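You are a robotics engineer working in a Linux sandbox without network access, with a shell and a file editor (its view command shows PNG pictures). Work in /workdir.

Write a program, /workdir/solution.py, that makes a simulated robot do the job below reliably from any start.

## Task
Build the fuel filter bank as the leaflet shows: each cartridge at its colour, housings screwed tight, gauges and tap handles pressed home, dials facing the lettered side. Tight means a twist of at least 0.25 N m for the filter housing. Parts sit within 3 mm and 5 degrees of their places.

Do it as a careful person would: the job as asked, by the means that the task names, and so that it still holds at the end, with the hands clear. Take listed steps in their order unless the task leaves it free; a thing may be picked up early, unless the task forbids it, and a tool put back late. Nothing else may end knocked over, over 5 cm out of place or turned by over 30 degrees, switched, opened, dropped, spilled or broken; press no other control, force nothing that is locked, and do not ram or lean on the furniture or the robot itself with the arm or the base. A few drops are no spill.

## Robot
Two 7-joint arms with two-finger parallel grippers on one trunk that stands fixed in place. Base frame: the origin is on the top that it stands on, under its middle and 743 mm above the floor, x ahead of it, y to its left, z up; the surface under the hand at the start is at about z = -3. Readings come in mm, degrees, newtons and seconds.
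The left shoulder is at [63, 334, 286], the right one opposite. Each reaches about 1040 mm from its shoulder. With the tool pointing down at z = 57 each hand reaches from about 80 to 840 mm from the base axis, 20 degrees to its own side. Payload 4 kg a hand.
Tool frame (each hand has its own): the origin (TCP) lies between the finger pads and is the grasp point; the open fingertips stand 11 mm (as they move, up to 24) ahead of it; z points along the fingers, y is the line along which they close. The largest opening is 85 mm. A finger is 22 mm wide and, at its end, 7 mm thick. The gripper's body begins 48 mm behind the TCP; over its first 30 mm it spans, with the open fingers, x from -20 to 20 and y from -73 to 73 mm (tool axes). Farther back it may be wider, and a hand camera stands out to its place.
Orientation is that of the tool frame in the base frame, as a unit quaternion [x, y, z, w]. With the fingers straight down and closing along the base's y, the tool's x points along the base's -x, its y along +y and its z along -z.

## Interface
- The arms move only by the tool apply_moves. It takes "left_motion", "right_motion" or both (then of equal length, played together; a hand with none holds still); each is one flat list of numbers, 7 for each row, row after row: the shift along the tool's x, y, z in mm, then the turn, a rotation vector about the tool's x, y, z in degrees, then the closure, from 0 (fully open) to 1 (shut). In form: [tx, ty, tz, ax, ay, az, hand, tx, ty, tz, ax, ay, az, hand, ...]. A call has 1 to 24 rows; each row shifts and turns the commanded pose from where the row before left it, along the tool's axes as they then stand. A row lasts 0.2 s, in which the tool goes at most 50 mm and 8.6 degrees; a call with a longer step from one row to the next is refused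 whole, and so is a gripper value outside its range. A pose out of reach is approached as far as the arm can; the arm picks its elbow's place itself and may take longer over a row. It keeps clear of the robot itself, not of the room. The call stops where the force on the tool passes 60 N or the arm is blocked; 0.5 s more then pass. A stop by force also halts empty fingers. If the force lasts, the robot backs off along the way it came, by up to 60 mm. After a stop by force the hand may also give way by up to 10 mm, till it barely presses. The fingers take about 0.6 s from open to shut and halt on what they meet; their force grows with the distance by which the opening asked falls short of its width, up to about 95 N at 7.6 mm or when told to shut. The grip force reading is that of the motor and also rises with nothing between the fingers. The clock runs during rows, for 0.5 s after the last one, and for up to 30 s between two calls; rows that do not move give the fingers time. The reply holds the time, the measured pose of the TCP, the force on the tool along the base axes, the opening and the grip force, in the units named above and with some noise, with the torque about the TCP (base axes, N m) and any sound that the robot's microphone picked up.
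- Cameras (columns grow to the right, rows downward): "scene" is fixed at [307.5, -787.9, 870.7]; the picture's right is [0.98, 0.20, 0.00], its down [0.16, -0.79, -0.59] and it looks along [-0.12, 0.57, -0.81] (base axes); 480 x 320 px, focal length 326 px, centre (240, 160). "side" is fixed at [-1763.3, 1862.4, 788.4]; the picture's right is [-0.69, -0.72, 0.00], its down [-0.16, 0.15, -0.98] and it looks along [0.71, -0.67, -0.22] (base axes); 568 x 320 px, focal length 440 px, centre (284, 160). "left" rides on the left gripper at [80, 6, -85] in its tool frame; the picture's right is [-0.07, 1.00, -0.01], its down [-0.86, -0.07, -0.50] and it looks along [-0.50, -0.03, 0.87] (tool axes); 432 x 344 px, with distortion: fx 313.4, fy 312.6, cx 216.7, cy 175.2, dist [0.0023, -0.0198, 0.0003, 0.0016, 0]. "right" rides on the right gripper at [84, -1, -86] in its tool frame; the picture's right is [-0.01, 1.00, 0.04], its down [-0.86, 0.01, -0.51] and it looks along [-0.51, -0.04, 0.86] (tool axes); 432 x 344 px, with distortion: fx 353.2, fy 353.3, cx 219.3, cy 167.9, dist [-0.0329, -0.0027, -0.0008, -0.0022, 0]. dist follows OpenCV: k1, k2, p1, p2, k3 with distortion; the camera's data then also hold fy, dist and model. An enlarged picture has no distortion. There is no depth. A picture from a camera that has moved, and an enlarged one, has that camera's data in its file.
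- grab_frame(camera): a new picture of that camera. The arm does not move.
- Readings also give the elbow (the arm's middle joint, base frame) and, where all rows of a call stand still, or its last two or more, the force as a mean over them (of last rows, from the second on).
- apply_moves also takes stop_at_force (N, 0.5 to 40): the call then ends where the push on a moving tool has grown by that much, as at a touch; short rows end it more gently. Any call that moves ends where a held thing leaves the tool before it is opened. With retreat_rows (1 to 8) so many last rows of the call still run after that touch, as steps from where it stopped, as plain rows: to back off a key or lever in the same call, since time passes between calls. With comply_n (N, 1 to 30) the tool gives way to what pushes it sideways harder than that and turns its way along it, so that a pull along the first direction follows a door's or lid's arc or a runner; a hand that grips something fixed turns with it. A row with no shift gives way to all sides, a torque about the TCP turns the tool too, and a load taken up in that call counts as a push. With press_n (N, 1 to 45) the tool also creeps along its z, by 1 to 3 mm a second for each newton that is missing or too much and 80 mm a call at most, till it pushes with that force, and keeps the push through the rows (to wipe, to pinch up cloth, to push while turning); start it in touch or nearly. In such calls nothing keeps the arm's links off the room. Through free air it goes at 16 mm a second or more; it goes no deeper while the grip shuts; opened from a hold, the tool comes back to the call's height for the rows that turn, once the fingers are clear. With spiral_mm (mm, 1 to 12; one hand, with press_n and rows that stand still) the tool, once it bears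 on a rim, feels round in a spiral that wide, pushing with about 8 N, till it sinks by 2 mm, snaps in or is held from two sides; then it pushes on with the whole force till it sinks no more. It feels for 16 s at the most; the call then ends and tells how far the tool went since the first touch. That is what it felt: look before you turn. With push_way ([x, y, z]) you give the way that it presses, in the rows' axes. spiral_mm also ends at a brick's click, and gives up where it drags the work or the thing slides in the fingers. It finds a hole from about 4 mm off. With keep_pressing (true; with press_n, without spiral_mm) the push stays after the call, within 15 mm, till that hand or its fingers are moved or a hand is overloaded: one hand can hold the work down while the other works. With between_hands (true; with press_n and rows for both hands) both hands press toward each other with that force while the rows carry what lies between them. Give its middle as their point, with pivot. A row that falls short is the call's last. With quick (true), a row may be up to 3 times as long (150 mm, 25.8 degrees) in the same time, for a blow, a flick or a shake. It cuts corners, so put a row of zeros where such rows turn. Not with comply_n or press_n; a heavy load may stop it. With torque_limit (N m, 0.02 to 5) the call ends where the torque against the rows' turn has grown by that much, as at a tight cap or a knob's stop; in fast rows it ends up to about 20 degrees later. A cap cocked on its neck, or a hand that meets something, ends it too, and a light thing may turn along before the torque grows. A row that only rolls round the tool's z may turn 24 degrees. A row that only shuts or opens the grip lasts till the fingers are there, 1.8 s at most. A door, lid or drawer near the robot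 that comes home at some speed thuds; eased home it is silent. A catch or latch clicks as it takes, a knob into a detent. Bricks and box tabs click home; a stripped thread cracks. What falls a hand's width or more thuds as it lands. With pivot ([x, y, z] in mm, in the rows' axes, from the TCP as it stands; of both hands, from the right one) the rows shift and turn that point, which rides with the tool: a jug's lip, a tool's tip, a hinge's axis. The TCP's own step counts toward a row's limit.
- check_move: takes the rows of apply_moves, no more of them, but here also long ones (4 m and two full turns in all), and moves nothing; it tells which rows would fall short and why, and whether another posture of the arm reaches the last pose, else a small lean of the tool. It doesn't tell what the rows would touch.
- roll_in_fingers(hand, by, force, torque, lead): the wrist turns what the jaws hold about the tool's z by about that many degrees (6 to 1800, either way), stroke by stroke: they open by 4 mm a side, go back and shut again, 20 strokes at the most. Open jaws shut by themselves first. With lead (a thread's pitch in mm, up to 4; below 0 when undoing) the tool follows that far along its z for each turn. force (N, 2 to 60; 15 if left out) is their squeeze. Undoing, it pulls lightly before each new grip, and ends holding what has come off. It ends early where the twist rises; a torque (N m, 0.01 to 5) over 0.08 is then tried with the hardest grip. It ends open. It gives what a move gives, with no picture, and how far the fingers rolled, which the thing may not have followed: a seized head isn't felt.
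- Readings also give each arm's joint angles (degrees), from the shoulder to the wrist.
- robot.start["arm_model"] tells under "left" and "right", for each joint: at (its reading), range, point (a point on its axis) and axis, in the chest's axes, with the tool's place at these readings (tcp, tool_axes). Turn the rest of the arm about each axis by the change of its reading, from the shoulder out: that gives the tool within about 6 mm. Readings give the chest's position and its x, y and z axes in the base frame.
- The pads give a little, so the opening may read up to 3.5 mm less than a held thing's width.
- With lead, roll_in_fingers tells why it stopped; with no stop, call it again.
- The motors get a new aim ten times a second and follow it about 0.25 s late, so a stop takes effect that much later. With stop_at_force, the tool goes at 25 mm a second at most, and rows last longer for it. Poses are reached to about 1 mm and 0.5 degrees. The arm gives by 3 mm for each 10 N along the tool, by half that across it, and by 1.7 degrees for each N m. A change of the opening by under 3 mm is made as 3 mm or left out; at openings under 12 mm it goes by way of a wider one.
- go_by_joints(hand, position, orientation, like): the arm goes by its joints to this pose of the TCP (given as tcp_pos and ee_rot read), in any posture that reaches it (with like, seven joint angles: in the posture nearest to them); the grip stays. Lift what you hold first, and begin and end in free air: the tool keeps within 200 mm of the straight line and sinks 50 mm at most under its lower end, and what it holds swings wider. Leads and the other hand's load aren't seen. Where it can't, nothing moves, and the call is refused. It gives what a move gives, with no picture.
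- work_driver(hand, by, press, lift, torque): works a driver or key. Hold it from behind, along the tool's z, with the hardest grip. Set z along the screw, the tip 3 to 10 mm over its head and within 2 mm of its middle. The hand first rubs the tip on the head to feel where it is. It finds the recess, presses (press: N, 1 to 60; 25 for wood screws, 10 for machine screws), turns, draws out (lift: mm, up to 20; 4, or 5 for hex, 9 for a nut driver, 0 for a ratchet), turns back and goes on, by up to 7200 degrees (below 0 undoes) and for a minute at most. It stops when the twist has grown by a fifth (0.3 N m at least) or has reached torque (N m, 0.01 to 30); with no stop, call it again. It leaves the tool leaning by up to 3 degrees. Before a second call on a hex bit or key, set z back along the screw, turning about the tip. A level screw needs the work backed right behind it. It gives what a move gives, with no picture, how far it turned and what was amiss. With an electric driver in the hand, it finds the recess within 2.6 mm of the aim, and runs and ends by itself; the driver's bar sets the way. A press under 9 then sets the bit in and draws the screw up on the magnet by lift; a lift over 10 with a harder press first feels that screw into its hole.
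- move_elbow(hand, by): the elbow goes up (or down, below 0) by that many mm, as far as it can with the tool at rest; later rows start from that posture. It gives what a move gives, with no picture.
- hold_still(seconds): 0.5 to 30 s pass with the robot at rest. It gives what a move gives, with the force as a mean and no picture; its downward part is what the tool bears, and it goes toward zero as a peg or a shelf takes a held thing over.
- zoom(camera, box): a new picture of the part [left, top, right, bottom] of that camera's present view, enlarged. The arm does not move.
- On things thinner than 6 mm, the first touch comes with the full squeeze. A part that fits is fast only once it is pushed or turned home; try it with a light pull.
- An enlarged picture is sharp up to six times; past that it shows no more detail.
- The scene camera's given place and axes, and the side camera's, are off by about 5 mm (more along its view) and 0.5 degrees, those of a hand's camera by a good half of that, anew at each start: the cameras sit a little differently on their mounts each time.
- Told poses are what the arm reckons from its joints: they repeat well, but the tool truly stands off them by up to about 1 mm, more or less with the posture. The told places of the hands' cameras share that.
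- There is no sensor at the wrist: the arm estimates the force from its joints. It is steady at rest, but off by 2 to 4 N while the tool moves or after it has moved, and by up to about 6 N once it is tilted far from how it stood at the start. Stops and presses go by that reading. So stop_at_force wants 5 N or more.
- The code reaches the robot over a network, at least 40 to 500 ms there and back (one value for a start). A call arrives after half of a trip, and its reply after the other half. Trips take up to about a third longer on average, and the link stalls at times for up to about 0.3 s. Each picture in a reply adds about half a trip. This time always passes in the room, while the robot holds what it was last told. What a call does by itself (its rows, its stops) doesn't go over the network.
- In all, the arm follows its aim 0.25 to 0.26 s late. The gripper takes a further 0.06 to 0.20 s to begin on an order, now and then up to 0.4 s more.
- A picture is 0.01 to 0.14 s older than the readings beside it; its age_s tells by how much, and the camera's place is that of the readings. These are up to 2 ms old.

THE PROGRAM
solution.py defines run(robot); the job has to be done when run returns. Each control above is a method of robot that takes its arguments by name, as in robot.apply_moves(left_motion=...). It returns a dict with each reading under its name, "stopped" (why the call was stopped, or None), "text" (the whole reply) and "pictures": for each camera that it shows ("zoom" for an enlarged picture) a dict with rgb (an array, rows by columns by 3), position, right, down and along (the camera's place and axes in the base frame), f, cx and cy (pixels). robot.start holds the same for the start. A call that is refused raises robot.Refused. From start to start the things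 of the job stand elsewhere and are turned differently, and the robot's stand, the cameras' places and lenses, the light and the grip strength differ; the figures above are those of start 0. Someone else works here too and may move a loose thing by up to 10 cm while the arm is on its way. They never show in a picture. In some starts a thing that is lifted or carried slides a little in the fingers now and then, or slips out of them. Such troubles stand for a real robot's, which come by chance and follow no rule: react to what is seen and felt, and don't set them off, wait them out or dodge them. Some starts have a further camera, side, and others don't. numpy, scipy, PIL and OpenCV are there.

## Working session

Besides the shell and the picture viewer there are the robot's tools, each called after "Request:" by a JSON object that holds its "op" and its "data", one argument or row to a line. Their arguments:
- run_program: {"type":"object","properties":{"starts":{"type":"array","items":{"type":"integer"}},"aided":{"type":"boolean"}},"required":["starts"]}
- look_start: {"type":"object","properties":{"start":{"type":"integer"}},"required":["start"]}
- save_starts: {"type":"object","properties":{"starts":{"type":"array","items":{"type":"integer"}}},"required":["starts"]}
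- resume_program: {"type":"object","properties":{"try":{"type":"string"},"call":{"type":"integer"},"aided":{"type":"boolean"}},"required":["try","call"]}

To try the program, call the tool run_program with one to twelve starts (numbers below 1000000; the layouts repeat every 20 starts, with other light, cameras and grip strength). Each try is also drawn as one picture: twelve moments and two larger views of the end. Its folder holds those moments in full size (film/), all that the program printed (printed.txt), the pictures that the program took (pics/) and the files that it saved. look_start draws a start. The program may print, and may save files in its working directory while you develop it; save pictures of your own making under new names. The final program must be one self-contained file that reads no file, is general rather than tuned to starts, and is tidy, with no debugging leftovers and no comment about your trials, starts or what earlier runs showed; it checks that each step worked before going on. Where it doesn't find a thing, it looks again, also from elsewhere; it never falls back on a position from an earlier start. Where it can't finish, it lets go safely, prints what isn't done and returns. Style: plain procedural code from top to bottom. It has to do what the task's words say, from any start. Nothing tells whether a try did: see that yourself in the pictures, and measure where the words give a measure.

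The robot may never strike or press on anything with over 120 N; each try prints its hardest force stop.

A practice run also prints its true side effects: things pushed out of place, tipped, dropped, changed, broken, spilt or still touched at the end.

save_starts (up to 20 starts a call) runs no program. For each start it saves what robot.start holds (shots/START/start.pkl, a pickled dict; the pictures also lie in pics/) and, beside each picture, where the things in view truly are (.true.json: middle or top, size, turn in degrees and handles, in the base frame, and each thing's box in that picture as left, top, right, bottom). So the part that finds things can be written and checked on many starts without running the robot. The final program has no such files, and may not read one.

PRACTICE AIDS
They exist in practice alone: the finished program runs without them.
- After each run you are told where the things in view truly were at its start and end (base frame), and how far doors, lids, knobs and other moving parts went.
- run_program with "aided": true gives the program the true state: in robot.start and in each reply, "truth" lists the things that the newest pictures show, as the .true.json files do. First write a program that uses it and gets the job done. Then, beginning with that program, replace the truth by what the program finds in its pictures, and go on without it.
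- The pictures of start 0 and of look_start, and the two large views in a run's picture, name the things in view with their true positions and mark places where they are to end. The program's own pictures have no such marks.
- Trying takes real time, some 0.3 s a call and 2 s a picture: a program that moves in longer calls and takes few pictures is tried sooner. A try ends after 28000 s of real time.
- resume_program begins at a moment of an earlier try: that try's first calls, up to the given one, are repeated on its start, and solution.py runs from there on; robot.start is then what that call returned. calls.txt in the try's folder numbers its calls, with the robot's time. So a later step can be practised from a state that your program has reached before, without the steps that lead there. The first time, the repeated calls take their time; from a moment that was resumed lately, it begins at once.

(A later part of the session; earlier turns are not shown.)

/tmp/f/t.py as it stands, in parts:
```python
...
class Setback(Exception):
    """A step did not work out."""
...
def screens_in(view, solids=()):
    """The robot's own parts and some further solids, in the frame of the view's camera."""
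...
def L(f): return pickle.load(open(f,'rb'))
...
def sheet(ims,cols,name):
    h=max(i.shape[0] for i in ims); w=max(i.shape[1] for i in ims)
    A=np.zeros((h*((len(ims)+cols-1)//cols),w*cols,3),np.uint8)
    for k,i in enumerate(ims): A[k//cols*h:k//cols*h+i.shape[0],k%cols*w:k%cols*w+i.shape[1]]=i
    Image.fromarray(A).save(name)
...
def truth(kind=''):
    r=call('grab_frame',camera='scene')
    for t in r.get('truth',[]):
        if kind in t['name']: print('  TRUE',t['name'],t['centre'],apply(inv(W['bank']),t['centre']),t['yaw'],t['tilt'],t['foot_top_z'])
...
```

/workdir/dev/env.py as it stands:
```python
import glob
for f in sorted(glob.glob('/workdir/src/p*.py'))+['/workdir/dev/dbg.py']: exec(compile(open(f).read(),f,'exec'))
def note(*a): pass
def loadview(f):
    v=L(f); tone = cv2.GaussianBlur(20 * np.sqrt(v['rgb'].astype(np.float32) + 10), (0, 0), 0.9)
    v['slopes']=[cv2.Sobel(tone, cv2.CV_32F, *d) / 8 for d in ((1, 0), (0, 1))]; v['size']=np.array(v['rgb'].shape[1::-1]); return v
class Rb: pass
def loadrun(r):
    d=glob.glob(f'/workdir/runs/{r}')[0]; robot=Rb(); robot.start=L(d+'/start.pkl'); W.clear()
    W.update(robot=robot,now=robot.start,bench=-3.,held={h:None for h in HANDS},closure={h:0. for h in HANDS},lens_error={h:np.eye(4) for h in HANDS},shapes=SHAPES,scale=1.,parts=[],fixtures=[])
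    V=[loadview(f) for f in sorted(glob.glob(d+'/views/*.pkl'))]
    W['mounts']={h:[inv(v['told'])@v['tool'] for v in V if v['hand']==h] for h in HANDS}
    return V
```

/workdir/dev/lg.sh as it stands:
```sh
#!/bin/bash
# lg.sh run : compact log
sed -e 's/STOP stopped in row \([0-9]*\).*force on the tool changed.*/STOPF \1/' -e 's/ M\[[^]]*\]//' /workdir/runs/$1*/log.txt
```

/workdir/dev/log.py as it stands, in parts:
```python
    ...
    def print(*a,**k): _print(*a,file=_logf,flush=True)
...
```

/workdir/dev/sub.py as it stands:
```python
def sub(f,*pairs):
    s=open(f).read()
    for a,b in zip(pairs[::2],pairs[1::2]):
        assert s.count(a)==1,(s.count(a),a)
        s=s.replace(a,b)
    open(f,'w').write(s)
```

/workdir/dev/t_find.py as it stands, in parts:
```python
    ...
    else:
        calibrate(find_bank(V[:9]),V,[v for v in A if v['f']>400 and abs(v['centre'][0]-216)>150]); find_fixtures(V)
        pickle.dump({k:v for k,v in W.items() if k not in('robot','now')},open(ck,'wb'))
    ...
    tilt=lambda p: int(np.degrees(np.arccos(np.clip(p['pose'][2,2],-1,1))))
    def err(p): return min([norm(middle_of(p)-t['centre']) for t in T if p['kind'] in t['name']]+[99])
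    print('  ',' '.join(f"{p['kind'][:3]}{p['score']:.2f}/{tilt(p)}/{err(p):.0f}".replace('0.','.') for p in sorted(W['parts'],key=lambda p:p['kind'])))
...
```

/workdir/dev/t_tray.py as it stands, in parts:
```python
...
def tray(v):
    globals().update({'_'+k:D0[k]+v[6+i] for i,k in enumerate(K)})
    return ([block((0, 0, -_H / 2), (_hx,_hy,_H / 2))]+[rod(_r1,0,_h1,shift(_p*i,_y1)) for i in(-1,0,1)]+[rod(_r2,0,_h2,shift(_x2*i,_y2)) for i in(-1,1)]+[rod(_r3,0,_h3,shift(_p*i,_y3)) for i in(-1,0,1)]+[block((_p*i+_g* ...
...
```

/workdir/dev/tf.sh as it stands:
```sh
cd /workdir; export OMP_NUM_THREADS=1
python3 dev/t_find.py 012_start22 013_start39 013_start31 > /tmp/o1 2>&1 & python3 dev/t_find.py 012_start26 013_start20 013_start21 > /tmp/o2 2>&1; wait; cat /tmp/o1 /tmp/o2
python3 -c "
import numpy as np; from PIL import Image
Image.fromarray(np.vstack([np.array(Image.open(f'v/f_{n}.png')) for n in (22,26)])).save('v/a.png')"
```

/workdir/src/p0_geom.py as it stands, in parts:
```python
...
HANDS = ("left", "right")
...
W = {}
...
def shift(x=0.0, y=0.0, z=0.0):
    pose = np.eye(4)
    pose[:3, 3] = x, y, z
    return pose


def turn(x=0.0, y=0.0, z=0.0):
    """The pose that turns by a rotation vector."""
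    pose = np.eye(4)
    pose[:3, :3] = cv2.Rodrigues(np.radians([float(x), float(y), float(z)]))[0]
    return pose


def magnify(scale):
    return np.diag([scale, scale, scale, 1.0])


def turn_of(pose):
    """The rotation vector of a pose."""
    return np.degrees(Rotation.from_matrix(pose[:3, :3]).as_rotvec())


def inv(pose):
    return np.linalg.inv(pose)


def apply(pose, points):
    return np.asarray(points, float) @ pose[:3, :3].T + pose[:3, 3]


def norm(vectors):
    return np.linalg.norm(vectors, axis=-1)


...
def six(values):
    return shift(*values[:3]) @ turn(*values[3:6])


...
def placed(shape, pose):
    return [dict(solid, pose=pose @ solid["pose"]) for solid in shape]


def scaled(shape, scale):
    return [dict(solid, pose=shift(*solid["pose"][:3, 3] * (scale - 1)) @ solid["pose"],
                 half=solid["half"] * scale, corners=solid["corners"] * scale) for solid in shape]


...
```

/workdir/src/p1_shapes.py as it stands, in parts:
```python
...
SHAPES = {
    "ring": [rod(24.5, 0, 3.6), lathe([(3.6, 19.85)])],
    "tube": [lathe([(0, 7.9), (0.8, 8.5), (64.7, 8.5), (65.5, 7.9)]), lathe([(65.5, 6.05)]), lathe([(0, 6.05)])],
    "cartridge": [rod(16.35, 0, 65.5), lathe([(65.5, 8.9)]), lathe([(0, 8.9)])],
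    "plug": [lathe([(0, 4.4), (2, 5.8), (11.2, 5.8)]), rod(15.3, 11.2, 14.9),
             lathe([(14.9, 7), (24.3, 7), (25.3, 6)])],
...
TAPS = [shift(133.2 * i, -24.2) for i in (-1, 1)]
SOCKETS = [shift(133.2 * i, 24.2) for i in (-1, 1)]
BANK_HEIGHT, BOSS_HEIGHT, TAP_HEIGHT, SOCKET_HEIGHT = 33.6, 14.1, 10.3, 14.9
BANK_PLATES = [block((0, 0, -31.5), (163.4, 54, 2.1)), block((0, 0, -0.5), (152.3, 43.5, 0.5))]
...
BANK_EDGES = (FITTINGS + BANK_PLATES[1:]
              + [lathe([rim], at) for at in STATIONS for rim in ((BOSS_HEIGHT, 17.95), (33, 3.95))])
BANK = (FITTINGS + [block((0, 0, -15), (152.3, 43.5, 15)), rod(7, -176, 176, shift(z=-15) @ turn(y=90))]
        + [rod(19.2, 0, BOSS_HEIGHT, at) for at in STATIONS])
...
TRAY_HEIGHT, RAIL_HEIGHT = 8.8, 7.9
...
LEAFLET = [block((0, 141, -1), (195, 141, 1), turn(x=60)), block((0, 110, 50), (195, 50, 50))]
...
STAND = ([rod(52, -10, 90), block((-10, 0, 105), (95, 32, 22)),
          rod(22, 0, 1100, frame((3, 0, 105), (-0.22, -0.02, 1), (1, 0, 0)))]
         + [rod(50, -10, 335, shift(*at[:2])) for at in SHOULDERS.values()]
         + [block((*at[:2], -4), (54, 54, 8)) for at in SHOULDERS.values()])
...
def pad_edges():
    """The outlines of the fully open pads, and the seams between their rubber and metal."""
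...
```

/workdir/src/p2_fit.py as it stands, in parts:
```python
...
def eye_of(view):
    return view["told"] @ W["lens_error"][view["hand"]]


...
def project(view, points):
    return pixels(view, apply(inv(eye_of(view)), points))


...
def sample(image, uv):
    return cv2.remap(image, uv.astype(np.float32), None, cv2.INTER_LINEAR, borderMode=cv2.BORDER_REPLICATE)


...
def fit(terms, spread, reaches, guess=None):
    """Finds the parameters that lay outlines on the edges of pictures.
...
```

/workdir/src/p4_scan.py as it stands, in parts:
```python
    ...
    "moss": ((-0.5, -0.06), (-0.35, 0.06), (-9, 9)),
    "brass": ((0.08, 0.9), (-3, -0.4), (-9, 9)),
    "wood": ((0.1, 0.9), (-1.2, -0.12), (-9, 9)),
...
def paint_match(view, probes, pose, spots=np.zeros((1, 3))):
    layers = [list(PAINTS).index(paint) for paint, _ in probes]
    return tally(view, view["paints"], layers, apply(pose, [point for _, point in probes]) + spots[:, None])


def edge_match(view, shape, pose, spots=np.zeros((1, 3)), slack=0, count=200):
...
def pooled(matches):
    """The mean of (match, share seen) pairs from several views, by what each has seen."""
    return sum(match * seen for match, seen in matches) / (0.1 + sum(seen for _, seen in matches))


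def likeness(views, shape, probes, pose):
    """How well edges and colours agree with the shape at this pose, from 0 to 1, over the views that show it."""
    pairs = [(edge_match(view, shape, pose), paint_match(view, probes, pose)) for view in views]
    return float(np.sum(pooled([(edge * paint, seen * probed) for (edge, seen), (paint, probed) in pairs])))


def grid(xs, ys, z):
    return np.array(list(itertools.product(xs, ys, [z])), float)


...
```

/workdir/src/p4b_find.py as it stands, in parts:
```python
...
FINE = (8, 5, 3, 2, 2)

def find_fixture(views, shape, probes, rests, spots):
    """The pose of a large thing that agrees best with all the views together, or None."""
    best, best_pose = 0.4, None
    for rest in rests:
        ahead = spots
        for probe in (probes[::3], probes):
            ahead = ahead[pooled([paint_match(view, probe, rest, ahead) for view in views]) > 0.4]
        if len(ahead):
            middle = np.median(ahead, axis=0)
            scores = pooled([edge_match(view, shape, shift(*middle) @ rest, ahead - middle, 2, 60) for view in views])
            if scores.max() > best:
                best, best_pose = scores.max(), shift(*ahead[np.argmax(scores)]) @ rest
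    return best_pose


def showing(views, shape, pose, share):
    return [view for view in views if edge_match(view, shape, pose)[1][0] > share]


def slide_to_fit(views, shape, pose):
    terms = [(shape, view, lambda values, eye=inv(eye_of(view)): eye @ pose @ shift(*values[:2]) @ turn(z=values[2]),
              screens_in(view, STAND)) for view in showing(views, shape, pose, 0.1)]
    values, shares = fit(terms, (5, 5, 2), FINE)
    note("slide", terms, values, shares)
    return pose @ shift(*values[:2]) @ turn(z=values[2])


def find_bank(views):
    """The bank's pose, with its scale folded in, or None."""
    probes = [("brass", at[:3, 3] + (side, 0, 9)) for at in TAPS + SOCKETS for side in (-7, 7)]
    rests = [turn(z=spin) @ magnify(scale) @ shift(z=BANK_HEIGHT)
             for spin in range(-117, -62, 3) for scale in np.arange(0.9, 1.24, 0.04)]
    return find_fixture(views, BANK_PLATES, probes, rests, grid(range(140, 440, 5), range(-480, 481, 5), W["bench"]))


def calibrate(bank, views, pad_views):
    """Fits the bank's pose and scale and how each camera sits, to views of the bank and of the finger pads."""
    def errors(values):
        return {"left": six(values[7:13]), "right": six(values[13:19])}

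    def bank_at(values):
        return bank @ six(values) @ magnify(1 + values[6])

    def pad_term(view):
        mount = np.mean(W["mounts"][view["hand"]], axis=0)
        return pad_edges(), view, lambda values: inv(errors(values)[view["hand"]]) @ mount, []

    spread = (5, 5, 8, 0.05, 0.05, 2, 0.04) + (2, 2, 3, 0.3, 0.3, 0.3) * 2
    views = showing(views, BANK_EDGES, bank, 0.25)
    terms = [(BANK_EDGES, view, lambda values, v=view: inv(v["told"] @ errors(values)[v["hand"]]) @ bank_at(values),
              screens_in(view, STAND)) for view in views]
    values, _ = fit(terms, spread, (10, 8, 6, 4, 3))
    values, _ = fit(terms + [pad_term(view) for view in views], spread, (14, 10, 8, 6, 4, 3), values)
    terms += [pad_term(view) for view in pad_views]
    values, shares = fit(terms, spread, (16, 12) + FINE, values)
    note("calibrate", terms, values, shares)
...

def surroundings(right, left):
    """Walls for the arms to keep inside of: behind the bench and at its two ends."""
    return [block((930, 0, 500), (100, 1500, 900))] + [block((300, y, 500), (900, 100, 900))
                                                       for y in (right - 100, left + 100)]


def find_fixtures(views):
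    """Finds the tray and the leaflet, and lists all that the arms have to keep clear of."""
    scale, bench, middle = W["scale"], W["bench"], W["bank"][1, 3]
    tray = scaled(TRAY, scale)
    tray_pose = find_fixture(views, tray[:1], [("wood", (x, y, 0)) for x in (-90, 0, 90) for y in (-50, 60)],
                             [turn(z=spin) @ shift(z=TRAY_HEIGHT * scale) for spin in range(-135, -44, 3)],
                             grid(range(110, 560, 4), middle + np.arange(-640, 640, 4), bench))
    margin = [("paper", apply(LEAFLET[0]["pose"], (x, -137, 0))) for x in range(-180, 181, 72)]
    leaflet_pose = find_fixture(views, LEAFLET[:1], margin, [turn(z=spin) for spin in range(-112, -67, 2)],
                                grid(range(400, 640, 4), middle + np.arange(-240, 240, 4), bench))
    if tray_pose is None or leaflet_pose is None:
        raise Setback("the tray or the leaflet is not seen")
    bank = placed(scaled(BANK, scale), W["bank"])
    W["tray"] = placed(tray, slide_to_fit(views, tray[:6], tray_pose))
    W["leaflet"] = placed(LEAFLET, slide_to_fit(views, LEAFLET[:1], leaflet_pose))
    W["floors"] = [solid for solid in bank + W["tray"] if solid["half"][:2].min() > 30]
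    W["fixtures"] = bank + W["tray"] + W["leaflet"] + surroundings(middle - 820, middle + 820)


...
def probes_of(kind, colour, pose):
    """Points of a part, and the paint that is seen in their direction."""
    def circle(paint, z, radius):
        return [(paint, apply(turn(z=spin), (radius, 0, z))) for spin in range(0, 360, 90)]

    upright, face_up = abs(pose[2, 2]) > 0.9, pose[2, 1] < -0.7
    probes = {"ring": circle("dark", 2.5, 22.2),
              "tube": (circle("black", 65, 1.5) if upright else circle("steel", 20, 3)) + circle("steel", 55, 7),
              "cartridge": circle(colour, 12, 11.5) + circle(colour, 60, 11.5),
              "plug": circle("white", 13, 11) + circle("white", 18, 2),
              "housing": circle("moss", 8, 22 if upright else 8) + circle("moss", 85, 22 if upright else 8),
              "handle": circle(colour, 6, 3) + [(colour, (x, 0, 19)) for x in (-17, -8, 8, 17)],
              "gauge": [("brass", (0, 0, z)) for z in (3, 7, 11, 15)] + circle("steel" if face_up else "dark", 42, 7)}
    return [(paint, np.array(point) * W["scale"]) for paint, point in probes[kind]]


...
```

View /workdir/v/a.png

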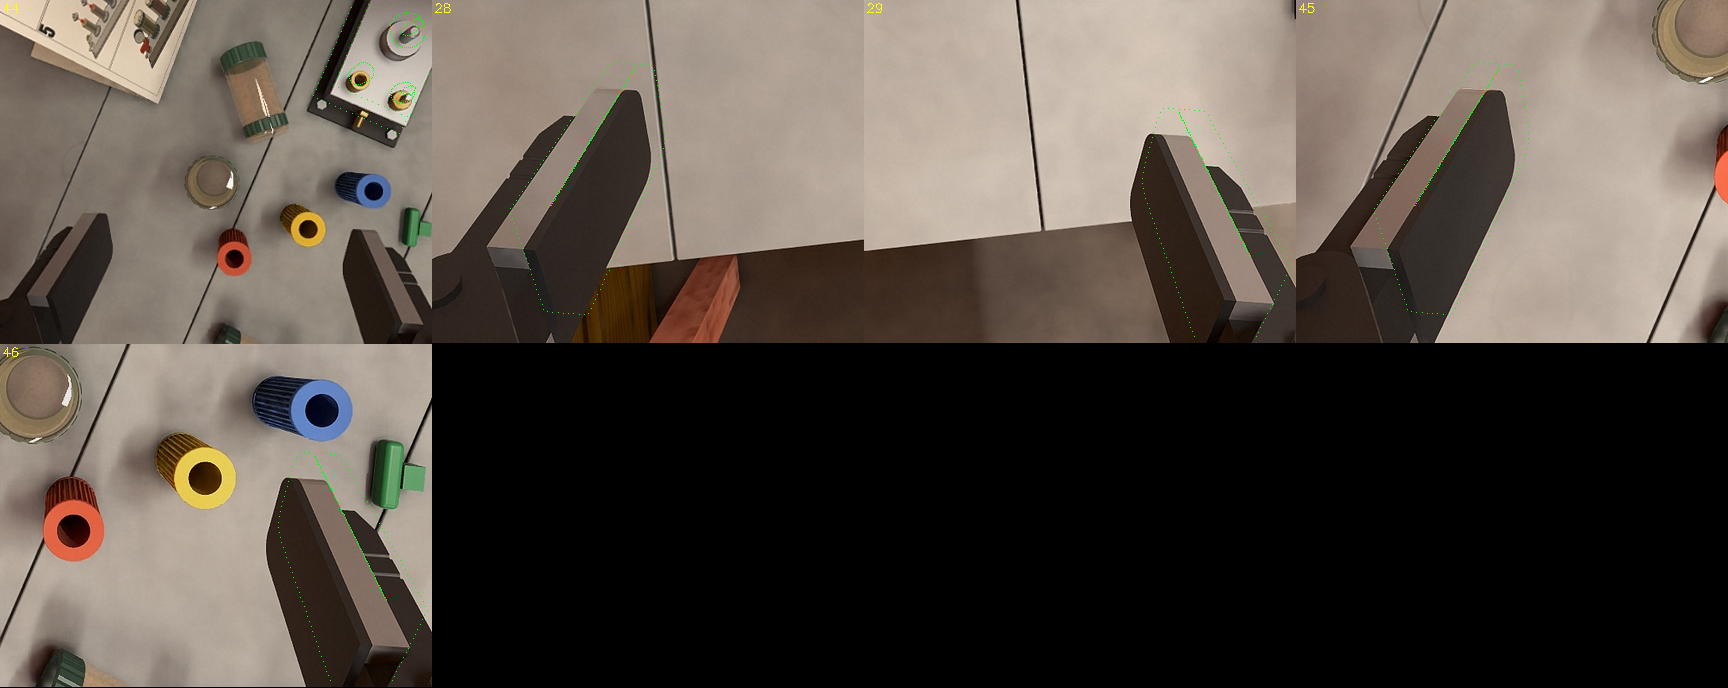

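```bash
cd /workdir && cat > /tmp/e.py <<'E'
exec(open('dev/sub.py').read())
f='src/p4b_find.py'; s=open(f).read()
a=s.index('def find_fixture(views'); b=s.index('def surroundings')
s=s[:a]+'''def showing(views, shape, pose, share):
    return [view for view in views if edge_match(view, shape, pose)[1][0] > share]


def slide_to_fit(views, shape, pose, spread):
    """Fits the place, the heading and the scale of a thing that stands level."""
    def moved(values):
        return pose @ shift(*values[:3]) @ turn(z=values[3]) @ magnify(1 + values[4])

    terms = [(shape, view, lambda values, eye=inv(eye_of(view)): eye @ moved(values), screens_in(view, STAND))
             for view in showing(views, shape, pose, 0.1)]
    return moved(fit(terms, spread, FINE)[0])


def find_fixture(name, views, plates, shape, probes, rests, spots, spread=(5, 5, 0.01, 2, 1e-5)):
    """The pose of a large thing: searched for by its paint and its plates, then fitted with its whole shape."""
    found = []
    for rest in rests:
        ahead = spots
        for probe in (probes[::3], probes):
            ahead = ahead[pooled([paint_match(view, probe, rest, ahead) for view in views]) > 0.4]
        if len(ahead):
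            middle = np.median(ahead, axis=0)
            scores = pooled([edge_match(view, plates, shift(*middle) @ rest, ahead - middle, 2, 60) for view in views])
            scores *= 1 + pooled([paint_match(view, probes, rest, ahead) for view in views])
            found.append((scores.max(), shift(*ahead[np.argmax(scores)]) @ rest))
    poses = [slide_to_fit(views, shape, pose, spread) for _, pose in sorted(found, key=lambda item: -item[0])[:6]]
    scores = [likeness(views, shape, probes, pose) for pose in poses]
    log(name, np.round(scores, 2), [np.round(p[:2, 3]) for p in poses])
    if max(scores, default=0) < 0.2:
        raise Setback(f"the {name} is not seen")
    return poses[np.argmax(scores)]


def find_bank(views):
    """The bank's pose, with its scale folded in."""
    probes = [("brass", at[:3, 3] + (side, 0, 9)) for at in TAPS + SOCKETS for side in (-7, 7)]
    rests = [turn(z=spin) @ magnify(scale) @ shift(z=BANK_HEIGHT)
             for spin in range(-117, -62, 3) for scale in np.arange(0.9, 1.24, 0.04)]
    spots = grid(range(140, 440, 5), range(-480, 481, 5), W["bench"])
    return find_fixture("bank", views, BANK_PLATES, BANK_EDGES, probes, rests, spots, (5, 5, 6, 2, 0.04))


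def pad_term(view, error):
    """A term for fit() that lays the open pads on a view; error(parameters) is how the camera sits off its place."""
    mount = np.mean(W["mounts"][view["hand"]], axis=0)
    return pad_edges(), view, lambda values: inv(error(values)) @ mount, []


def calibrate_on_pads(whole, enlarged):
    """A first measure of how a camera sits, from its views of its own finger pads."""
    spread = (2, 2, 3, 0.1, 0.1, 0.3)
    tries = [fit([pad_term(whole, six)], spread, (10,) + FINE, (x, y, 0, 0, 0, 0))
             for x in (-3, 0, 3) for y in (-3, 0, 3)]
    guess = max(tries, key=lambda result: result[1])[0]
    values, shares = fit([pad_term(view, six) for view in enlarged], spread, FINE, guess)
    log("pads", np.round(values, 2), np.round(shares, 2), np.round([t[1][0] for t in tries], 2))
    W["lens_error"][whole["hand"]] = six(values)


def calibrate(bank, views, pad_views):
    """Fits the bank's pose and scale and how each camera sits, to views of the bank and of the finger pads."""
    errors = {"left": lambda values: six(values[7:13]), "right": lambda values: six(values[13:19])}

    def bank_at(values):
        return bank @ six(values) @ magnify(1 + values[6])

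    terms = [(BANK_EDGES, view, lambda values, v=view: inv(v["told"] @ errors[v["hand"]](values)) @ bank_at(values),
              screens_in(view, STAND)) for view in showing(views, BANK_EDGES, bank, 0.25)]
    terms += [pad_term(view, errors[view["hand"]]) for view in pad_views]
    guess = np.concatenate([np.zeros(7)] + [np.r_[e[:3, 3], turn_of(e)] for e in map(W["lens_error"].get, HANDS)])
    spread = (5, 5, 8, 0.05, 0.05, 2, 0.04) + (2, 2, 3, 0.3, 0.3, 0.3) * 2
    values, shares = fit(terms, spread, (8, 8) + FINE, guess)
    note("calibrate", terms, values, shares)
    if np.median(shares) < 0.55:
        raise Setback("the bank is not clearly seen")
    W["lens_error"] = {hand: errors[hand](values) for hand in HANDS}
    W["scale"] = norm(bank_at(values)[:3, 0])
    W["bank"] = bank_at(values) @ magnify(1 / W["scale"])
    W["bench"] = W["bank"][2, 3] - BANK_HEIGHT * W["scale"]
    W["shapes"] = {kind: scaled(shape, W["scale"]) for kind, shape in SHAPES.items()}


'''+s[b:]
a=s.index('    tray_pose = find_fixture('); b=s.index('    W["floors"] =')
s=s[:a]+'''    wood = [("wood", (x, y, 0)) for x in (-90, 0, 90) for y in (-50, 60)]
    rests = [turn(z=spin) @ shift(z=TRAY_HEIGHT * scale) for spin in range(-135, -44, 3)]
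    spots = grid(range(110, 560, 4), middle + np.arange(-640, 640, 4), bench)
    W["tray"] = placed(tray, find_fixture("tray", views, tray[:1], tray[:6], wood, rests, spots))
    margin = [("paper", apply(LEAFLET[0]["pose"], (x, -137, 0))) for x in range(-180, 181, 72)]
    rests = [turn(z=spin) for spin in range(-112, -67, 2)]
    spots = grid(range(400, 640, 4), middle + np.arange(-240, 240, 4), bench)
    W["leaflet"] = placed(LEAFLET, find_fixture("leaflet", views, LEAFLET[:1], LEAFLET[:1], margin, rests, spots))
    bank = placed(scaled(BANK, scale), W["bank"])
'''+s[b:]
open(f,'w').write(s)
sub(f,'''circle("moss", 8, 22 if upright else 8) + circle("moss", 85, 22 if upright else 8),''',
'''(circle("amber", 98, 11) + circle("amber", 50, 20) + circle("moss", 82, 23.5) if upright else
                          circle("moss", 8, 8) + circle("moss", 85, 8) + circle("amber", 48, 12)),''')
sub('src/p4_scan.py','''    "brass":''','''    "amber": ((0.03, 0.4), (-0.5, -0.05), (-9, 9)),
    "brass":''')
E
python3 /tmp/e.py; cat >> dev/env.py <<'E'
def log(*a): print('  LOG',*a) if os.environ.get('V') else None
E
cat >> dev/log.py <<'E'
def log(*a): print('  LOG',*a)
E
python3 - <<'E'
exec(open('/workdir/dev/sub.py').read())
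sub('/workdir/dev/t_find.py',"calibrate(find_bank(V[:9]),V,[v for v in A if v['f']>400 and abs(v['centre'][0]-216)>150]); find_fixtures(V)",
"PV=[v for v in A if v['f']>400 and abs(v['centre'][0]-216)>150]; [calibrate_on_pads([v for v in V if v['hand']==h][0],[v for v in PV if v['hand']==h]) for h in HANDS]; calibrate(find_bank(V[:9]),V,PV); find_fixtures(V)",
"t['centre']) for t in T if p['kind'] in t['name']]","t['centre']) for t in T if p['kind'].replace('handle','tap') in t['name']]")
E
rm /tmp/fx_*; V=1 bash dev/tf.sh | sed 's/array//g'
```

```text
  LOG pads [ 4.1  -0.75 -2.04  0.07 -0.05  0.06] [0.93 0.99 0.92 0.99] [0.47 0.37 0.36 0.44 0.57 0.57 0.98 0.98 0.68]
  LOG pads [-3.58  4.61  2.76 -0.09 -0.04  0.01] [0.89 0.9  0.88 0.91] [0.93 0.93 0.93 0.44 0.56 0.56 0.39 0.43 0.42]
  LOG bank [0.5  0.5  0.5  0.33 0.17 0.43] [([ 293., -208.]), ([ 293., -209.]), ([ 293., -208.]), ([ 292., -210.]), ([ 295., -217.]), ([ 293., -209.])]
  LOG tray [0.6  0.62 0.62 0.47 0.63 0.36] [([ 426., -579.]), ([ 429., -578.]), ([ 426., -579.]), ([ 431., -581.]), ([ 429., -578.]), ([ 436., -581.])]
  LOG leaflet [0.47 0.33 0.26 0.36 0.19 0.35] [([ 541., -108.]), ([626., -97.]), ([622., -97.]), ([ 624., -105.]), ([ 606., -105.]), ([ 627., -105.])]
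012_start22 20s 29s leaf [611.29 -97.33] 18
   car.93/0/1 car.91/0/0 car.91/0/0 gau.73/90/1 gau.72/89/99 han.86/90/99 han.77/90/99 hou.56/90/1 hou.54/90/1 hou.45/0/1 plu.78/0/1 plu.69/0/0 rin.88/0/0 rin.87/0/1 rin.84/0/1 tub.65/0/1 tub.62/0/1 tub.47/0/99
   rest han.62/179/99 han.59/0/99 han.58/179/99 han.54/1/99 hou.50/90/4 rin.50/0/99 han.45/89/99 rin.43/0/15 rin.43/0/99 tub.42/0/2 gau.41/89/99 rin.40/0/12
  LOG pads [ 0.21 -2.72 -1.82  0.01 -0.01  0.09] [0.94 0.94] [0.72 0.55 0.34 0.96 0.96 0.48 0.64 0.54 0.52]
  LOG pads [-1.42 -0.63 -3.71  0.02 -0.05 -0.26] [1.   0.96] [0.98 0.73 0.73 0.98 0.73 0.72 0.56 0.57 0.72]
  LOG bank [0.68 0.67 0.68 0.67 0.67 0.67] [([247., 357.]), ([247., 357.]), ([247., 357.]), ([247., 357.]), ([247., 357.]), ([247., 357.])]
  LOG tray [0.66 0.66 0.67 0.64 0.65 0.26] [([327.,  51.]), ([328.,  51.]), ([329.,  51.]), ([329.,  52.]), ([328.,  51.]), ([320.,  55.])]
  LOG leaflet [0.73 0.74 0.54 0.55 0.34 0.36] [([486., 435.]), ([485., 404.]), ([489., 443.]), ([489., 406.]), ([539., 420.]), ([496., 440.])]
013_start39 32s 47s leaf [556.24 400.72] 19
   car.94/0/2 car.89/0/2 car.89/0/2 gau.66/90/99 gau.63/90/1 han.79/89/99 han.74/89/99 hou.66/90/2 hou.56/90/1 hou.47/90/2 plu.85/0/2 plu.84/0/1 plu.80/0/2 rin.85/0/1 rin.84/0/1 rin.82/0/1 tub.64/0/1 tub.59/0/1 tub.57/0/1
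   rest han.63/179/99 han.60/1/99 han.55/179/99 han.53/0/99 hou.49/90/3 rin.46/0/99 hou.40/93/2 han.38/0/99 car.36/0/99 han.36/0/99 gau.36/89/23 gau.35/90/99
  LOG pads [ 2.78 -0.69  1.34  0.01  0.09  0.25] [0.95 0.93] [0.38 0.38 0.42 0.95 0.95 0.5  0.95 0.95 0.95]
  LOG pads [ 0.09  1.13  1.82 -0.03 -0.04 -0.1 ] [0.96 0.98] [0.6  0.79 0.6  0.97 0.97 0.97 0.58 0.58 0.58]
  LOG bank [0.61 0.61 0.61 0.6  0.61 0.61] [([ 262., -340.]), ([ 262., -340.]), ([ 262., -340.]), ([ 262., -340.]), ([ 262., -340.]), ([ 262., -340.])]
  LOG tray [0.64 0.63 0.64 0.64 0.3  0.46] [([ 215., -683.]), ([ 215., -683.]), ([ 215., -683.]), ([ 216., -683.]), ([ 209., -685.]), ([ 221., -682.])]
  LOG leaflet [0.43 0.44 0.45 0.37 0.3  0.29] [([ 468., -395.]), ([ 468., -395.]), ([ 473., -393.]), ([ 470., -354.]), ([ 490., -380.]), ([ 483., -392.])]
013_start31 34s 46s leaf [ 544.76 -389.59] 19
   car.93/0/1 car.92/0/1 car.88/0/1 gau.71/90/0 gau.71/90/53 han.82/89/99 han.65/89/99 hou.66/90/1 hou.55/89/1 hou.49/90/1 plu.81/0/1 plu.77/0/1 plu.75/0/1 rin.80/0/8 rin.79/1/2 rin.78/0/2 tub.57/0/1 tub.54/0/1 tub.54/0/1
   rest han.63/0/99 han.55/179/99 gau.55/90/8 rin.54/0/99 han.51/0/99 hou.46/90/4 rin.45/0/99 han.43/0/99 han.42/179/99 han.39/0/99 hou.38/90/3 hou.36/89/4
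  LOG pads [ 0.38  0.38  0.71 -0.04 -0.06 -0.3 ] [0.94 0.88 0.95 0.88] [0.54 0.49 0.5  0.92 0.92 0.92 0.92 0.92 0.47]
  LOG pads [-1.81 -0.13  3.16 -0.   -0.02  0.04] [0.96 0.96 0.   0.01] [0.78 0.97 0.97 0.78 0.78 0.6  0.41 0.43 0.53]
  LOG bank [0.46 0.46 0.06 0.11 0.14 0.13] [([289., 306.]), ([289., 306.]), ([ 398., -339.]), ([ 140., -479.]), ([ 140., -462.]), ([ 141., -475.])]
  LOG tray [0.51 0.51 0.51 0.5  0.4  0.23] [([220., -71.]), ([220., -71.]), ([220., -71.]), ([220., -71.]), ([219., -71.]), ([204., -79.])]
  LOG leaflet [0.54 0.55 0.53 0.35 0.41 0.3 ] [([558., 332.]), ([558., 332.]), ([556., 304.]), ([565., 302.]), ([576., 306.]), ([579., 305.])]
012_start26 19s 21s leaf [629.26 327.25] 19
   car.92/0/1 car.89/0/1 car.81/0/1 gau.63/89/3 gau.63/89/99 han.83/90/99 han.69/90/99 hou.63/89/2 hou.54/92/3 hou.45/90/2 plu.80/0/1 plu.78/0/1 plu.69/0/1 rin.85/0/2 rin.83/0/2 rin.81/0/2 tub.69/0/2 tub.68/0/2 tub.59/0/2
   rest han.67/0/99 han.63/2/99 han.57/179/99 han.53/179/99 hou.52/90/1 han.46/0/99 hou.45/86/8 rin.42/0/99 hou.41/89/4 rin.37/0/99 gau.36/89/16 gau.36/89/24
  LOG pads [ 2.09 -0.62 -0.08  0.03  0.   -0.1 ] [1.   0.99] [0.44 0.44 0.4  0.99 0.76 0.53 0.99 0.99 0.59]
  LOG pads [-0.72  2.26 -2.31 -0.05  0.   -0.03] [0.9  0.94] [0.93 0.93 0.59 0.93 0.93 0.93 0.61 0.63 0.63]
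  LOG bank [0.63 0.63 0.63 0.63 0.63 0.63] [([272., -41.]), ([272., -41.]), ([272., -41.]), ([272., -41.]), ([272., -41.]), ([272., -41.])]
  LOG tray [0.64 0.64 0.64 0.64 0.64 0.5 ] [([ 287., -401.]), ([ 287., -401.]), ([ 287., -401.]), ([ 287., -401.]), ([ 288., -401.]), ([ 288., -399.])]
  LOG leaflet [0.75 0.49 0.61 0.54 0.39 0.38] [([527., -56.]), ([531., -56.]), ([530., -57.]), ([536., -57.]), ([547., -61.]), ([539., -56.])]
013_start20 31s 40s leaf [598.03 -48.21] 19
   car.95/0/1 car.91/0/1 car.87/0/1 gau.77/90/99 gau.69/90/1 han.83/90/99 han.71/89/99 hou.58/90/1 hou.52/0/1 hou.51/90/1 plu.87/0/1 plu.77/0/1 plu.76/0/1 rin.83/0/1 rin.83/0/1 rin.83/0/1 tub.64/0/1 tub.62/0/1 tub.60/0/1
   rest han.72/0/99 han.68/179/99 han.61/0/99 han.53/0/99 han.47/0/99 rin.44/0/99 rin.43/0/99 gau.39/89/99 rin.39/0/99 hou.37/86/5 hou.37/91/8 han.36/0/99
  LOG pads [ 1.37  3.14  1.35 -0.02 -0.06 -0.34] [0.94 0.96] [0.49 0.57 0.4  0.57 0.98 0.98 0.43 0.98 0.98]
  LOG pads [1.91 1.01 6.48 0.04 0.07 0.12] [0.99 0.98] [0.44 0.34 0.34 0.56 0.56 0.7  0.6  0.97 0.66]
  LOG bank [0.47 0.38 0.47 0.2  0.07 0.16] [([ 288., -116.]), ([ 288., -117.]), ([ 288., -116.]), ([ 290., -123.]), ([ 293., -134.]), ([ 291., -127.])]
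  LOG tray [0.57 0.58 0.57 0.58 0.57 0.41] [([ 319., -487.]), ([ 319., -487.]), ([ 319., -487.]), ([ 319., -487.]), ([ 319., -487.]), ([ 318., -488.])]
  LOG leaflet [0.44 0.61 0.31 0.35 0.44 0.29] [([ 541., -219.]), ([ 536., -230.]), ([ 543., -225.]), ([ 603., -220.]), ([ 541., -220.]), ([ 615., -232.])]
013_start21 30s 46s leaf [ 607.32 -228.19] 19
   car.93/0/0 car.93/0/1 car.92/0/1 gau.73/90/72 gau.58/90/6 han.78/89/99 han.59/90/99 hou.56/90/1 hou.52/90/1 hou.38/89/1 plu.85/0/1 plu.83/0/1 plu.77/0/1 rin.83/0/2 rin.82/0/2 rin.81/0/2 tub.57/0/2 tub.54/0/0 tub.45/0/1
   rest han.75/2/99 han.63/179/99 rin.60/0/99 rin.48/0/99 han.45/175/99 gau.44/89/99 hou.43/90/4 car.41/0/99 han.41/0/99 han.40/0/99 hou.39/90/3 gau.39/90/99
```

```bash
cd /workdir && cat > /tmp/s4.py <<'E'
exec(open('dev/env.py').read())
ims=[]
for r in ['013_start39','013_start31','013_start20','013_start21']:
    A=loadrun(r); W.update(L(f'/tmp/fx_{r}.pkl')); v=A[-1]
    xs,zs=np.meshgrid(np.arange(-160,160,.4),np.arange(4,-36,-.4))
    P=np.stack([xs,0*xs-43.5,zs],-1)*W['scale']
    im=sample(v['rgb'],project(v,apply(W['bank'],P)))
    ims.append(np.hstack([im,cv2.resize(v['rgb'],(126,100))]))
    print(set(t['name'] for t in L(f'runs/{r}/truth.pkl')))
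sheet(ims,1,'v/a.png')
E
python3 /tmp/s4.py
```

```text
{'filter housing', 'fine cartridge', 'coarse cartridge', 'seal ring', 'end plug', 'medium cartridge', 'core tube', 'pressure gauge'}
{'filter housing', 'fine cartridge', 'coarse cartridge', 'seal ring', 'end plug', 'medium cartridge', 'core tube', 'pressure gauge'}
{'filter housing', 'fine cartridge', 'coarse cartridge', 'seal ring', 'end plug', 'medium cartridge', 'core tube', 'pressure gauge'}
{'filter housing', 'fine cartridge', 'coarse cartridge', 'seal ring', 'end plug', 'medium cartridge', 'core tube', 'pressure gauge'}
```

View /workdir/v/a.png

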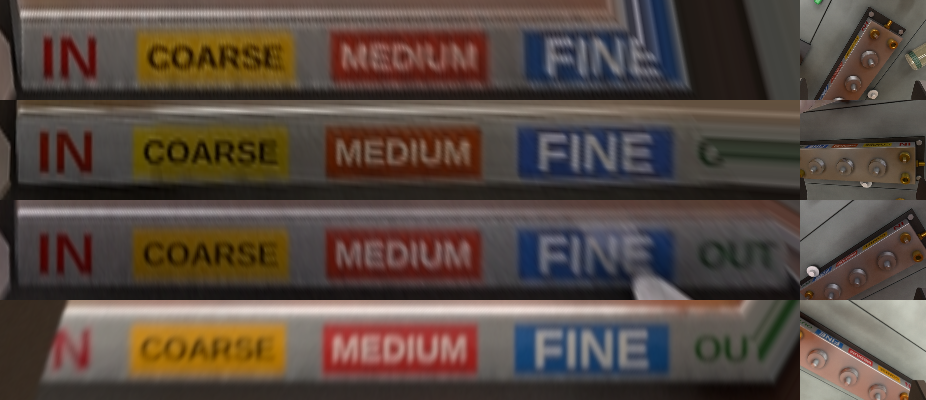

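```bash
cd /workdir && bash dev/lg.sh 010 | grep -n -E "PART|left \[|top \[|press_n|roll_|STOPF|in hand|seat" | cut -c1-190 | head -70; echo; bash dev/lg.sh 011 | grep -E "PART|left \[|top \[|press_n|roll_|STOPF|FIT" | cut -c1-330 | head -50
```

```text
1:PART ring left 21.34962269167763 {'width': 7.0, 'open': 13.0, 'tilt': 0, 'spin': 195, 'top': True} 0.491654189
15:  FIT in hand [-0.98 -0.2   0.72 -0.08  0.92  0.16] [0.72]
16:  FIT seat [ 0.18 -0.24  0.14] [0.82]
21:left [ 0.13 -0.07 27.95]
31:PART ring left 62.980234258426144 {'width': 7.0, 'open': 13.0, 'tilt': -12, 'spin': 225, 'top': True} 1.191309156
45:  FIT in hand [-0.75 -0.05 -0.7   0.07  0.49  0.11] [0.19]
46:  FIT seat [-0.11 -0.16  0.16] [0.64]
51:left [ 0.02  0.37 28.09]
60:PART ring right 61.68120437161217 {'width': 7.0, 'open': 13.0, 'tilt': -12, 'spin': 135, 'top': True} 0.6163801739999997
75:  FIT in hand [ 2.3  -0.61 -1.34  0.99  1.94  0.18] [0.95]
76:  FIT seat [0.46 0.12 0.1 ] [0.72]
81:left [ 0.07  0.05 27.78]
90:PART tube right 10.345199334503205 {'width': 17.0, 'open': 33.0, 'tilt': 0, 'spin': 180, 'top': True} 0.3896672789999993
103:  FIT in hand [-0.18 -0.05  0.27  0.1   0.06  0.  ] [0.93]
104:  FIT seat [ 0.37 -0.06 -0.02] [0.84]
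111:left [ 0.14  0.4  -0.24]
112:  FIT in hand [-0.2  -0.07 -0.04 -0.26  0.09 -0.  ] [0.88]
122:PART cartridge left 10.11573957445788 {'width': 32.7, 'open': 48.7, 'tilt': 0, 'spin': 270, 'top': True} 0.4061025110000003
137:  FIT in hand [-0.47 -0.02  0.33 -0.15 -0.33  0.01] [0.93]
138:  FIT seat [0.14 0.08 0.07] [0.81]
145:left [0.63 0.   0.38]
146:  FIT in hand [-0.5   0.21  0.61  0.23  0.18  0.  ] [0.89]
156:PART plug left 32.50072000876776 {'width': 14.0, 'open': 30.0, 'tilt': 0, 'spin': 180, 'top': True} 0.23464210899999927
169:  FIT in hand [ 0.43 -0.   -0.7   0.09 -0.07 -0.  ] [0.82]
170:  FIT seat [-0.04 -0.04 -0.07] [0.83]
176:   #134 t192.4 apply l {'stop_at_force': 8} p[264.9, 34.0, 144.7] F[0.1, 0.2, -0.6] w13.7 g30.1 STOPF 3
177:left [ 0.53 -0.47  5.02]
178:   #135 t194.0 apply l {'press_n': 25} p[265.4, 33.3, 142.2] F[-0.7, 3.9, 24.7] w13.7 g29.4  
179:left [ 1.03 -1.17  2.52]
180:   #136 t195.6 apply l {'press_n': 45} p[265.8, 32.2, 138.4] F[-3.6, 8.6, 45.1] w13.7 g30.4  
181:left [ 1.43 -2.27 -1.28]
182:  FIT in hand [-0.14  0.02 -1.9   0.03  0.55  0.  ] [0.83]
195:   #148 t208.7 apply l {'stop_at_force': 8} p[266.3, 33.1, 149.4] F[0.5, -1.3, 1.0] w0.0 g67.4 STOPF 12
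196:top [ 1.39 -1.45  0.12]
197:   #149 t210.8 apply l {'press_n': 45} p[267.2, 30.8, 148.7] F[-3.8, 5.6, 44.5] w0.0 g84.5  
198:top [ 2.29 -3.75 -0.58]
208:PART housing left 97.15701907830532 {'width': 47.0, 'open': 63.0, 'tilt': -90, 'spin': 270, 'top': False, 'rank': 0} 0.36965137299999995
222:  FIT in hand [-0.44  0.06  0.18  0.3  -0.54 -0.24] [0.81]
236:  FIT in hand [-0.57  0.12  0.17 -0.07 -0.03 -0.  ] [0.89]
237:  FIT seat [ 0.23 -0.05  0.02] [0.89]
249:   #193 t280.7 apply r {'stop_at_force': 8} p[266.0, 34.7, 137.7] F[0.2, -0.7, 1.1] w47.2 g36.8 STOPF 3
250:left [-0.    0.3   6.68]
251:   #194 t282.2 apply r {'press_n': 8} p[266.0, 34.7, 137.7] F[-0.9, -0.5, 6.8] w47.2 g37.2  
252:left [-0.    0.3   6.68]
253:  FIT in hand [0.05 0.05 0.37 0.1  0.73 0.  ] [0.88]
258:   #197 t346.5 roll_ r {'by': 1440, 'force': 20, 'torque': 0.35, 'lead': 2} p[266.6, 34.7, 135.6] F[-0.3, 0.4, 0.7] w70.0 g0.1  fingers rolled: 870.0 | strokes: 6
259:left [0.6  0.3  4.58]
269:PART handle right 121.02021008392387 {'width': 42.4, 'open': 58.4, 'tilt': 90, 'spin': 270, 'top': False, 'rank': 0} 0.5313144480000016
284:  FIT in hand [ 0.23 -0.05  0.22 -0.06  0.11  0.12] [0.]
298:  FIT in hand [ 1.1   0.06  2.45 -0.01 -0.43  0.09] [0.23]
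299:  FIT seat [0.16 0.33 0.07] [0.89]
306:left [-0.23 -0.1  -1.5 ]
307:   #237 t414.3 apply l {'press_n': 25} p[259.8, -175.6, 66.4] F[-3.6, 10.6, 25.0] w7.2 g0.1  
308:left [  0.07  -0.6  -11.5 ]
309:   #238 t415.8 apply l {'press_n': 32} p[259.8, -175.6, 66.4] F[-4.5, 13.1, 32.2] w7.2 g0.8  
310:left [  0.07  -0.6  -11.5 ]
311:  FIT in hand [ 0.52  0.07  1.06  0.   -0.25  0.1 ] [0.33]
324:top [ 0.08 -0.07 -6.48]
325:   #251 t430.9 apply l {'press_n': 45} p[260.0, -177.8, 79.0] F[-3.5, 14.2, 45.4] w0.0 g72.2  
326:top [  0.38  -1.47 -11.68]
335:PART gauge left 137.7516030946015 {'width': 15.8, 'open': 31.8, 'tilt': -90, 'spin': 90, 'top': False, 'rank': 1} 0.6220056280000001
349:  FIT in hand [-0.6  -0.02  0.7   0.01 -0.62  0.05] [0.74]
363:  FIT in hand [-0.29 -0.27  0.87  0.21  0.45 -0.32] [0.72]
364:  FIT seat [ 0.66  0.02 -0.05] [0.55]
370:   #289 t496.2 apply r {'stop_at_force': 8} p[308.8, -171.2, 95.3] F[-0.4, 0.6, -0.7] w18.8 g64.1 STOPF 3
371:left [0.15 0.28 2.23]
372:   #290 t497.7 apply r {'press_n': 25} p[308.4, -171.3, 94.1] F[-3.6, -2.4, 23.1] w18.8 g63.8  heard: snap
373:left [-0.25  0.18  1.03]
374:   #291 t499.3 apply r {'press_n': 32} p[308.4, -171.3, 94.1] F[-4.9, -3.3, 31.1] w18.8 g64.1  
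375:left [-0.25  0.18  1.03]

   #197 t388.6 roll_ r {'by': 720, 'force': 20, 'torque': 0.35, 'lead': 2} p[265.4, 34.7, 134.6] F[-0.3, 0.6, 0.5] w69.6 g0.0 STOP the twist at the wrist rose to the torque asked for fingers rolled: 322.0 | strokes: 4 | stopped: the twist at the wrist rose to the torque asked for
   #199 t400.9 roll_ r {'by': 720, 'force': 20, 'torque': 0.5, 'lead': 2} p[265.5, 34.9, 134.4] F[-1.2, 0.6, -0.1] w69.1 g0.1 STOP the twist at the wrist rose to the torque asked for fingers rolled: 1.0 | strokes: 2 | stopped: the twist at the wrist rose to the torque asked for
   #201 t413.3 roll_ r {'by': 720, 'force': 20, 'torque': 0.6499999999999999, 'lead': 2} p[265.6, 35.6, 133.5] F[-0.1, 0.7, 0.9] w68.0 g0.0 STOP the twist at the wrist rose to the torque asked for fingers rolled: 1.0 | strokes: 2 | stopped: the twist at the wrist rose to the torque asked for
  FIT refine [ 0.29 -0.37  0.62 -0.1   0.27  0.01] [0.86]
  FIT x [0] [0]
  FIT refine [ 1.38 -0.01  0.01 -0.05  0.15  0.48] [0.4]
  FIT refine [-0.5  -0.74  0.04 -0.11  0.31  0.42] [0.81]
PART handle right 116.33926116552782 {'width': 42.4, 'open': 58.4, 'tilt': -90, 'spin': 90, 'top': False, 'rank': 0} 0.443955082
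  FIT refine [ 0.54  0.35 -0.02  1.36 -2.23 -0.64] [0.87]
  FIT in hand [-1.09 -0.13  1.06  0.28  1.67  0.28] [0.82]
  FIT refine [-1.49 -0.71  0.58  0.05  0.11  0.05] [0.89]
  FIT in hand [-1.07  0.07 -0.1   0.    1.69 -0.06] [0.79]
  FIT seat [0.29 0.17 0.02] [0.79]
   #254 t529.5 apply l {'stop_at_force': 8} p[236.2, 87.1, 77.8] F[2.0, -0.1, 1.2] w14.8 g63.7 STOPF 3
left [-0.09 -0.27  2.72]
   #255 t531.0 apply l {'press_n': 25} p[236.5, 86.6, 76.8] F[-1.4, 2.0, 24.3] w14.8 g64.1  
left [ 0.21 -0.77  1.72]
   #256 t532.6 apply l {'press_n': 32} p[236.0, 86.6, 76.0] F[-2.2, 2.5, 32.8] w14.8 g64.2  heard: snap
left [-0.29 -0.77  0.92]
  FIT in hand [-0.31 -0.12  0.16 -0.05  0.53 -0.27] [0.66]
  FIT refine [-0.04 -0.09  0.17 -0.25 -0.09  0.04] [0.87]
   #272 t548.9 apply l {'stop_at_force': 8} p[235.6, 88.9, 91.6] F[2.0, 2.3, 1.3] w0.0 g75.3 STOPF 10
top [-0.1  -0.09  0.92]
   #273 t551.0 apply l {'press_n': 45} p[235.7, 88.9, 91.3] F[-4.0, 9.5, 46.0] w0.0 g84.4  
top [-0.   -0.09  0.62]
  FIT refine [ 0.23  0.    0.51 -0.3  -0.13 -0.07] [0.87]
```

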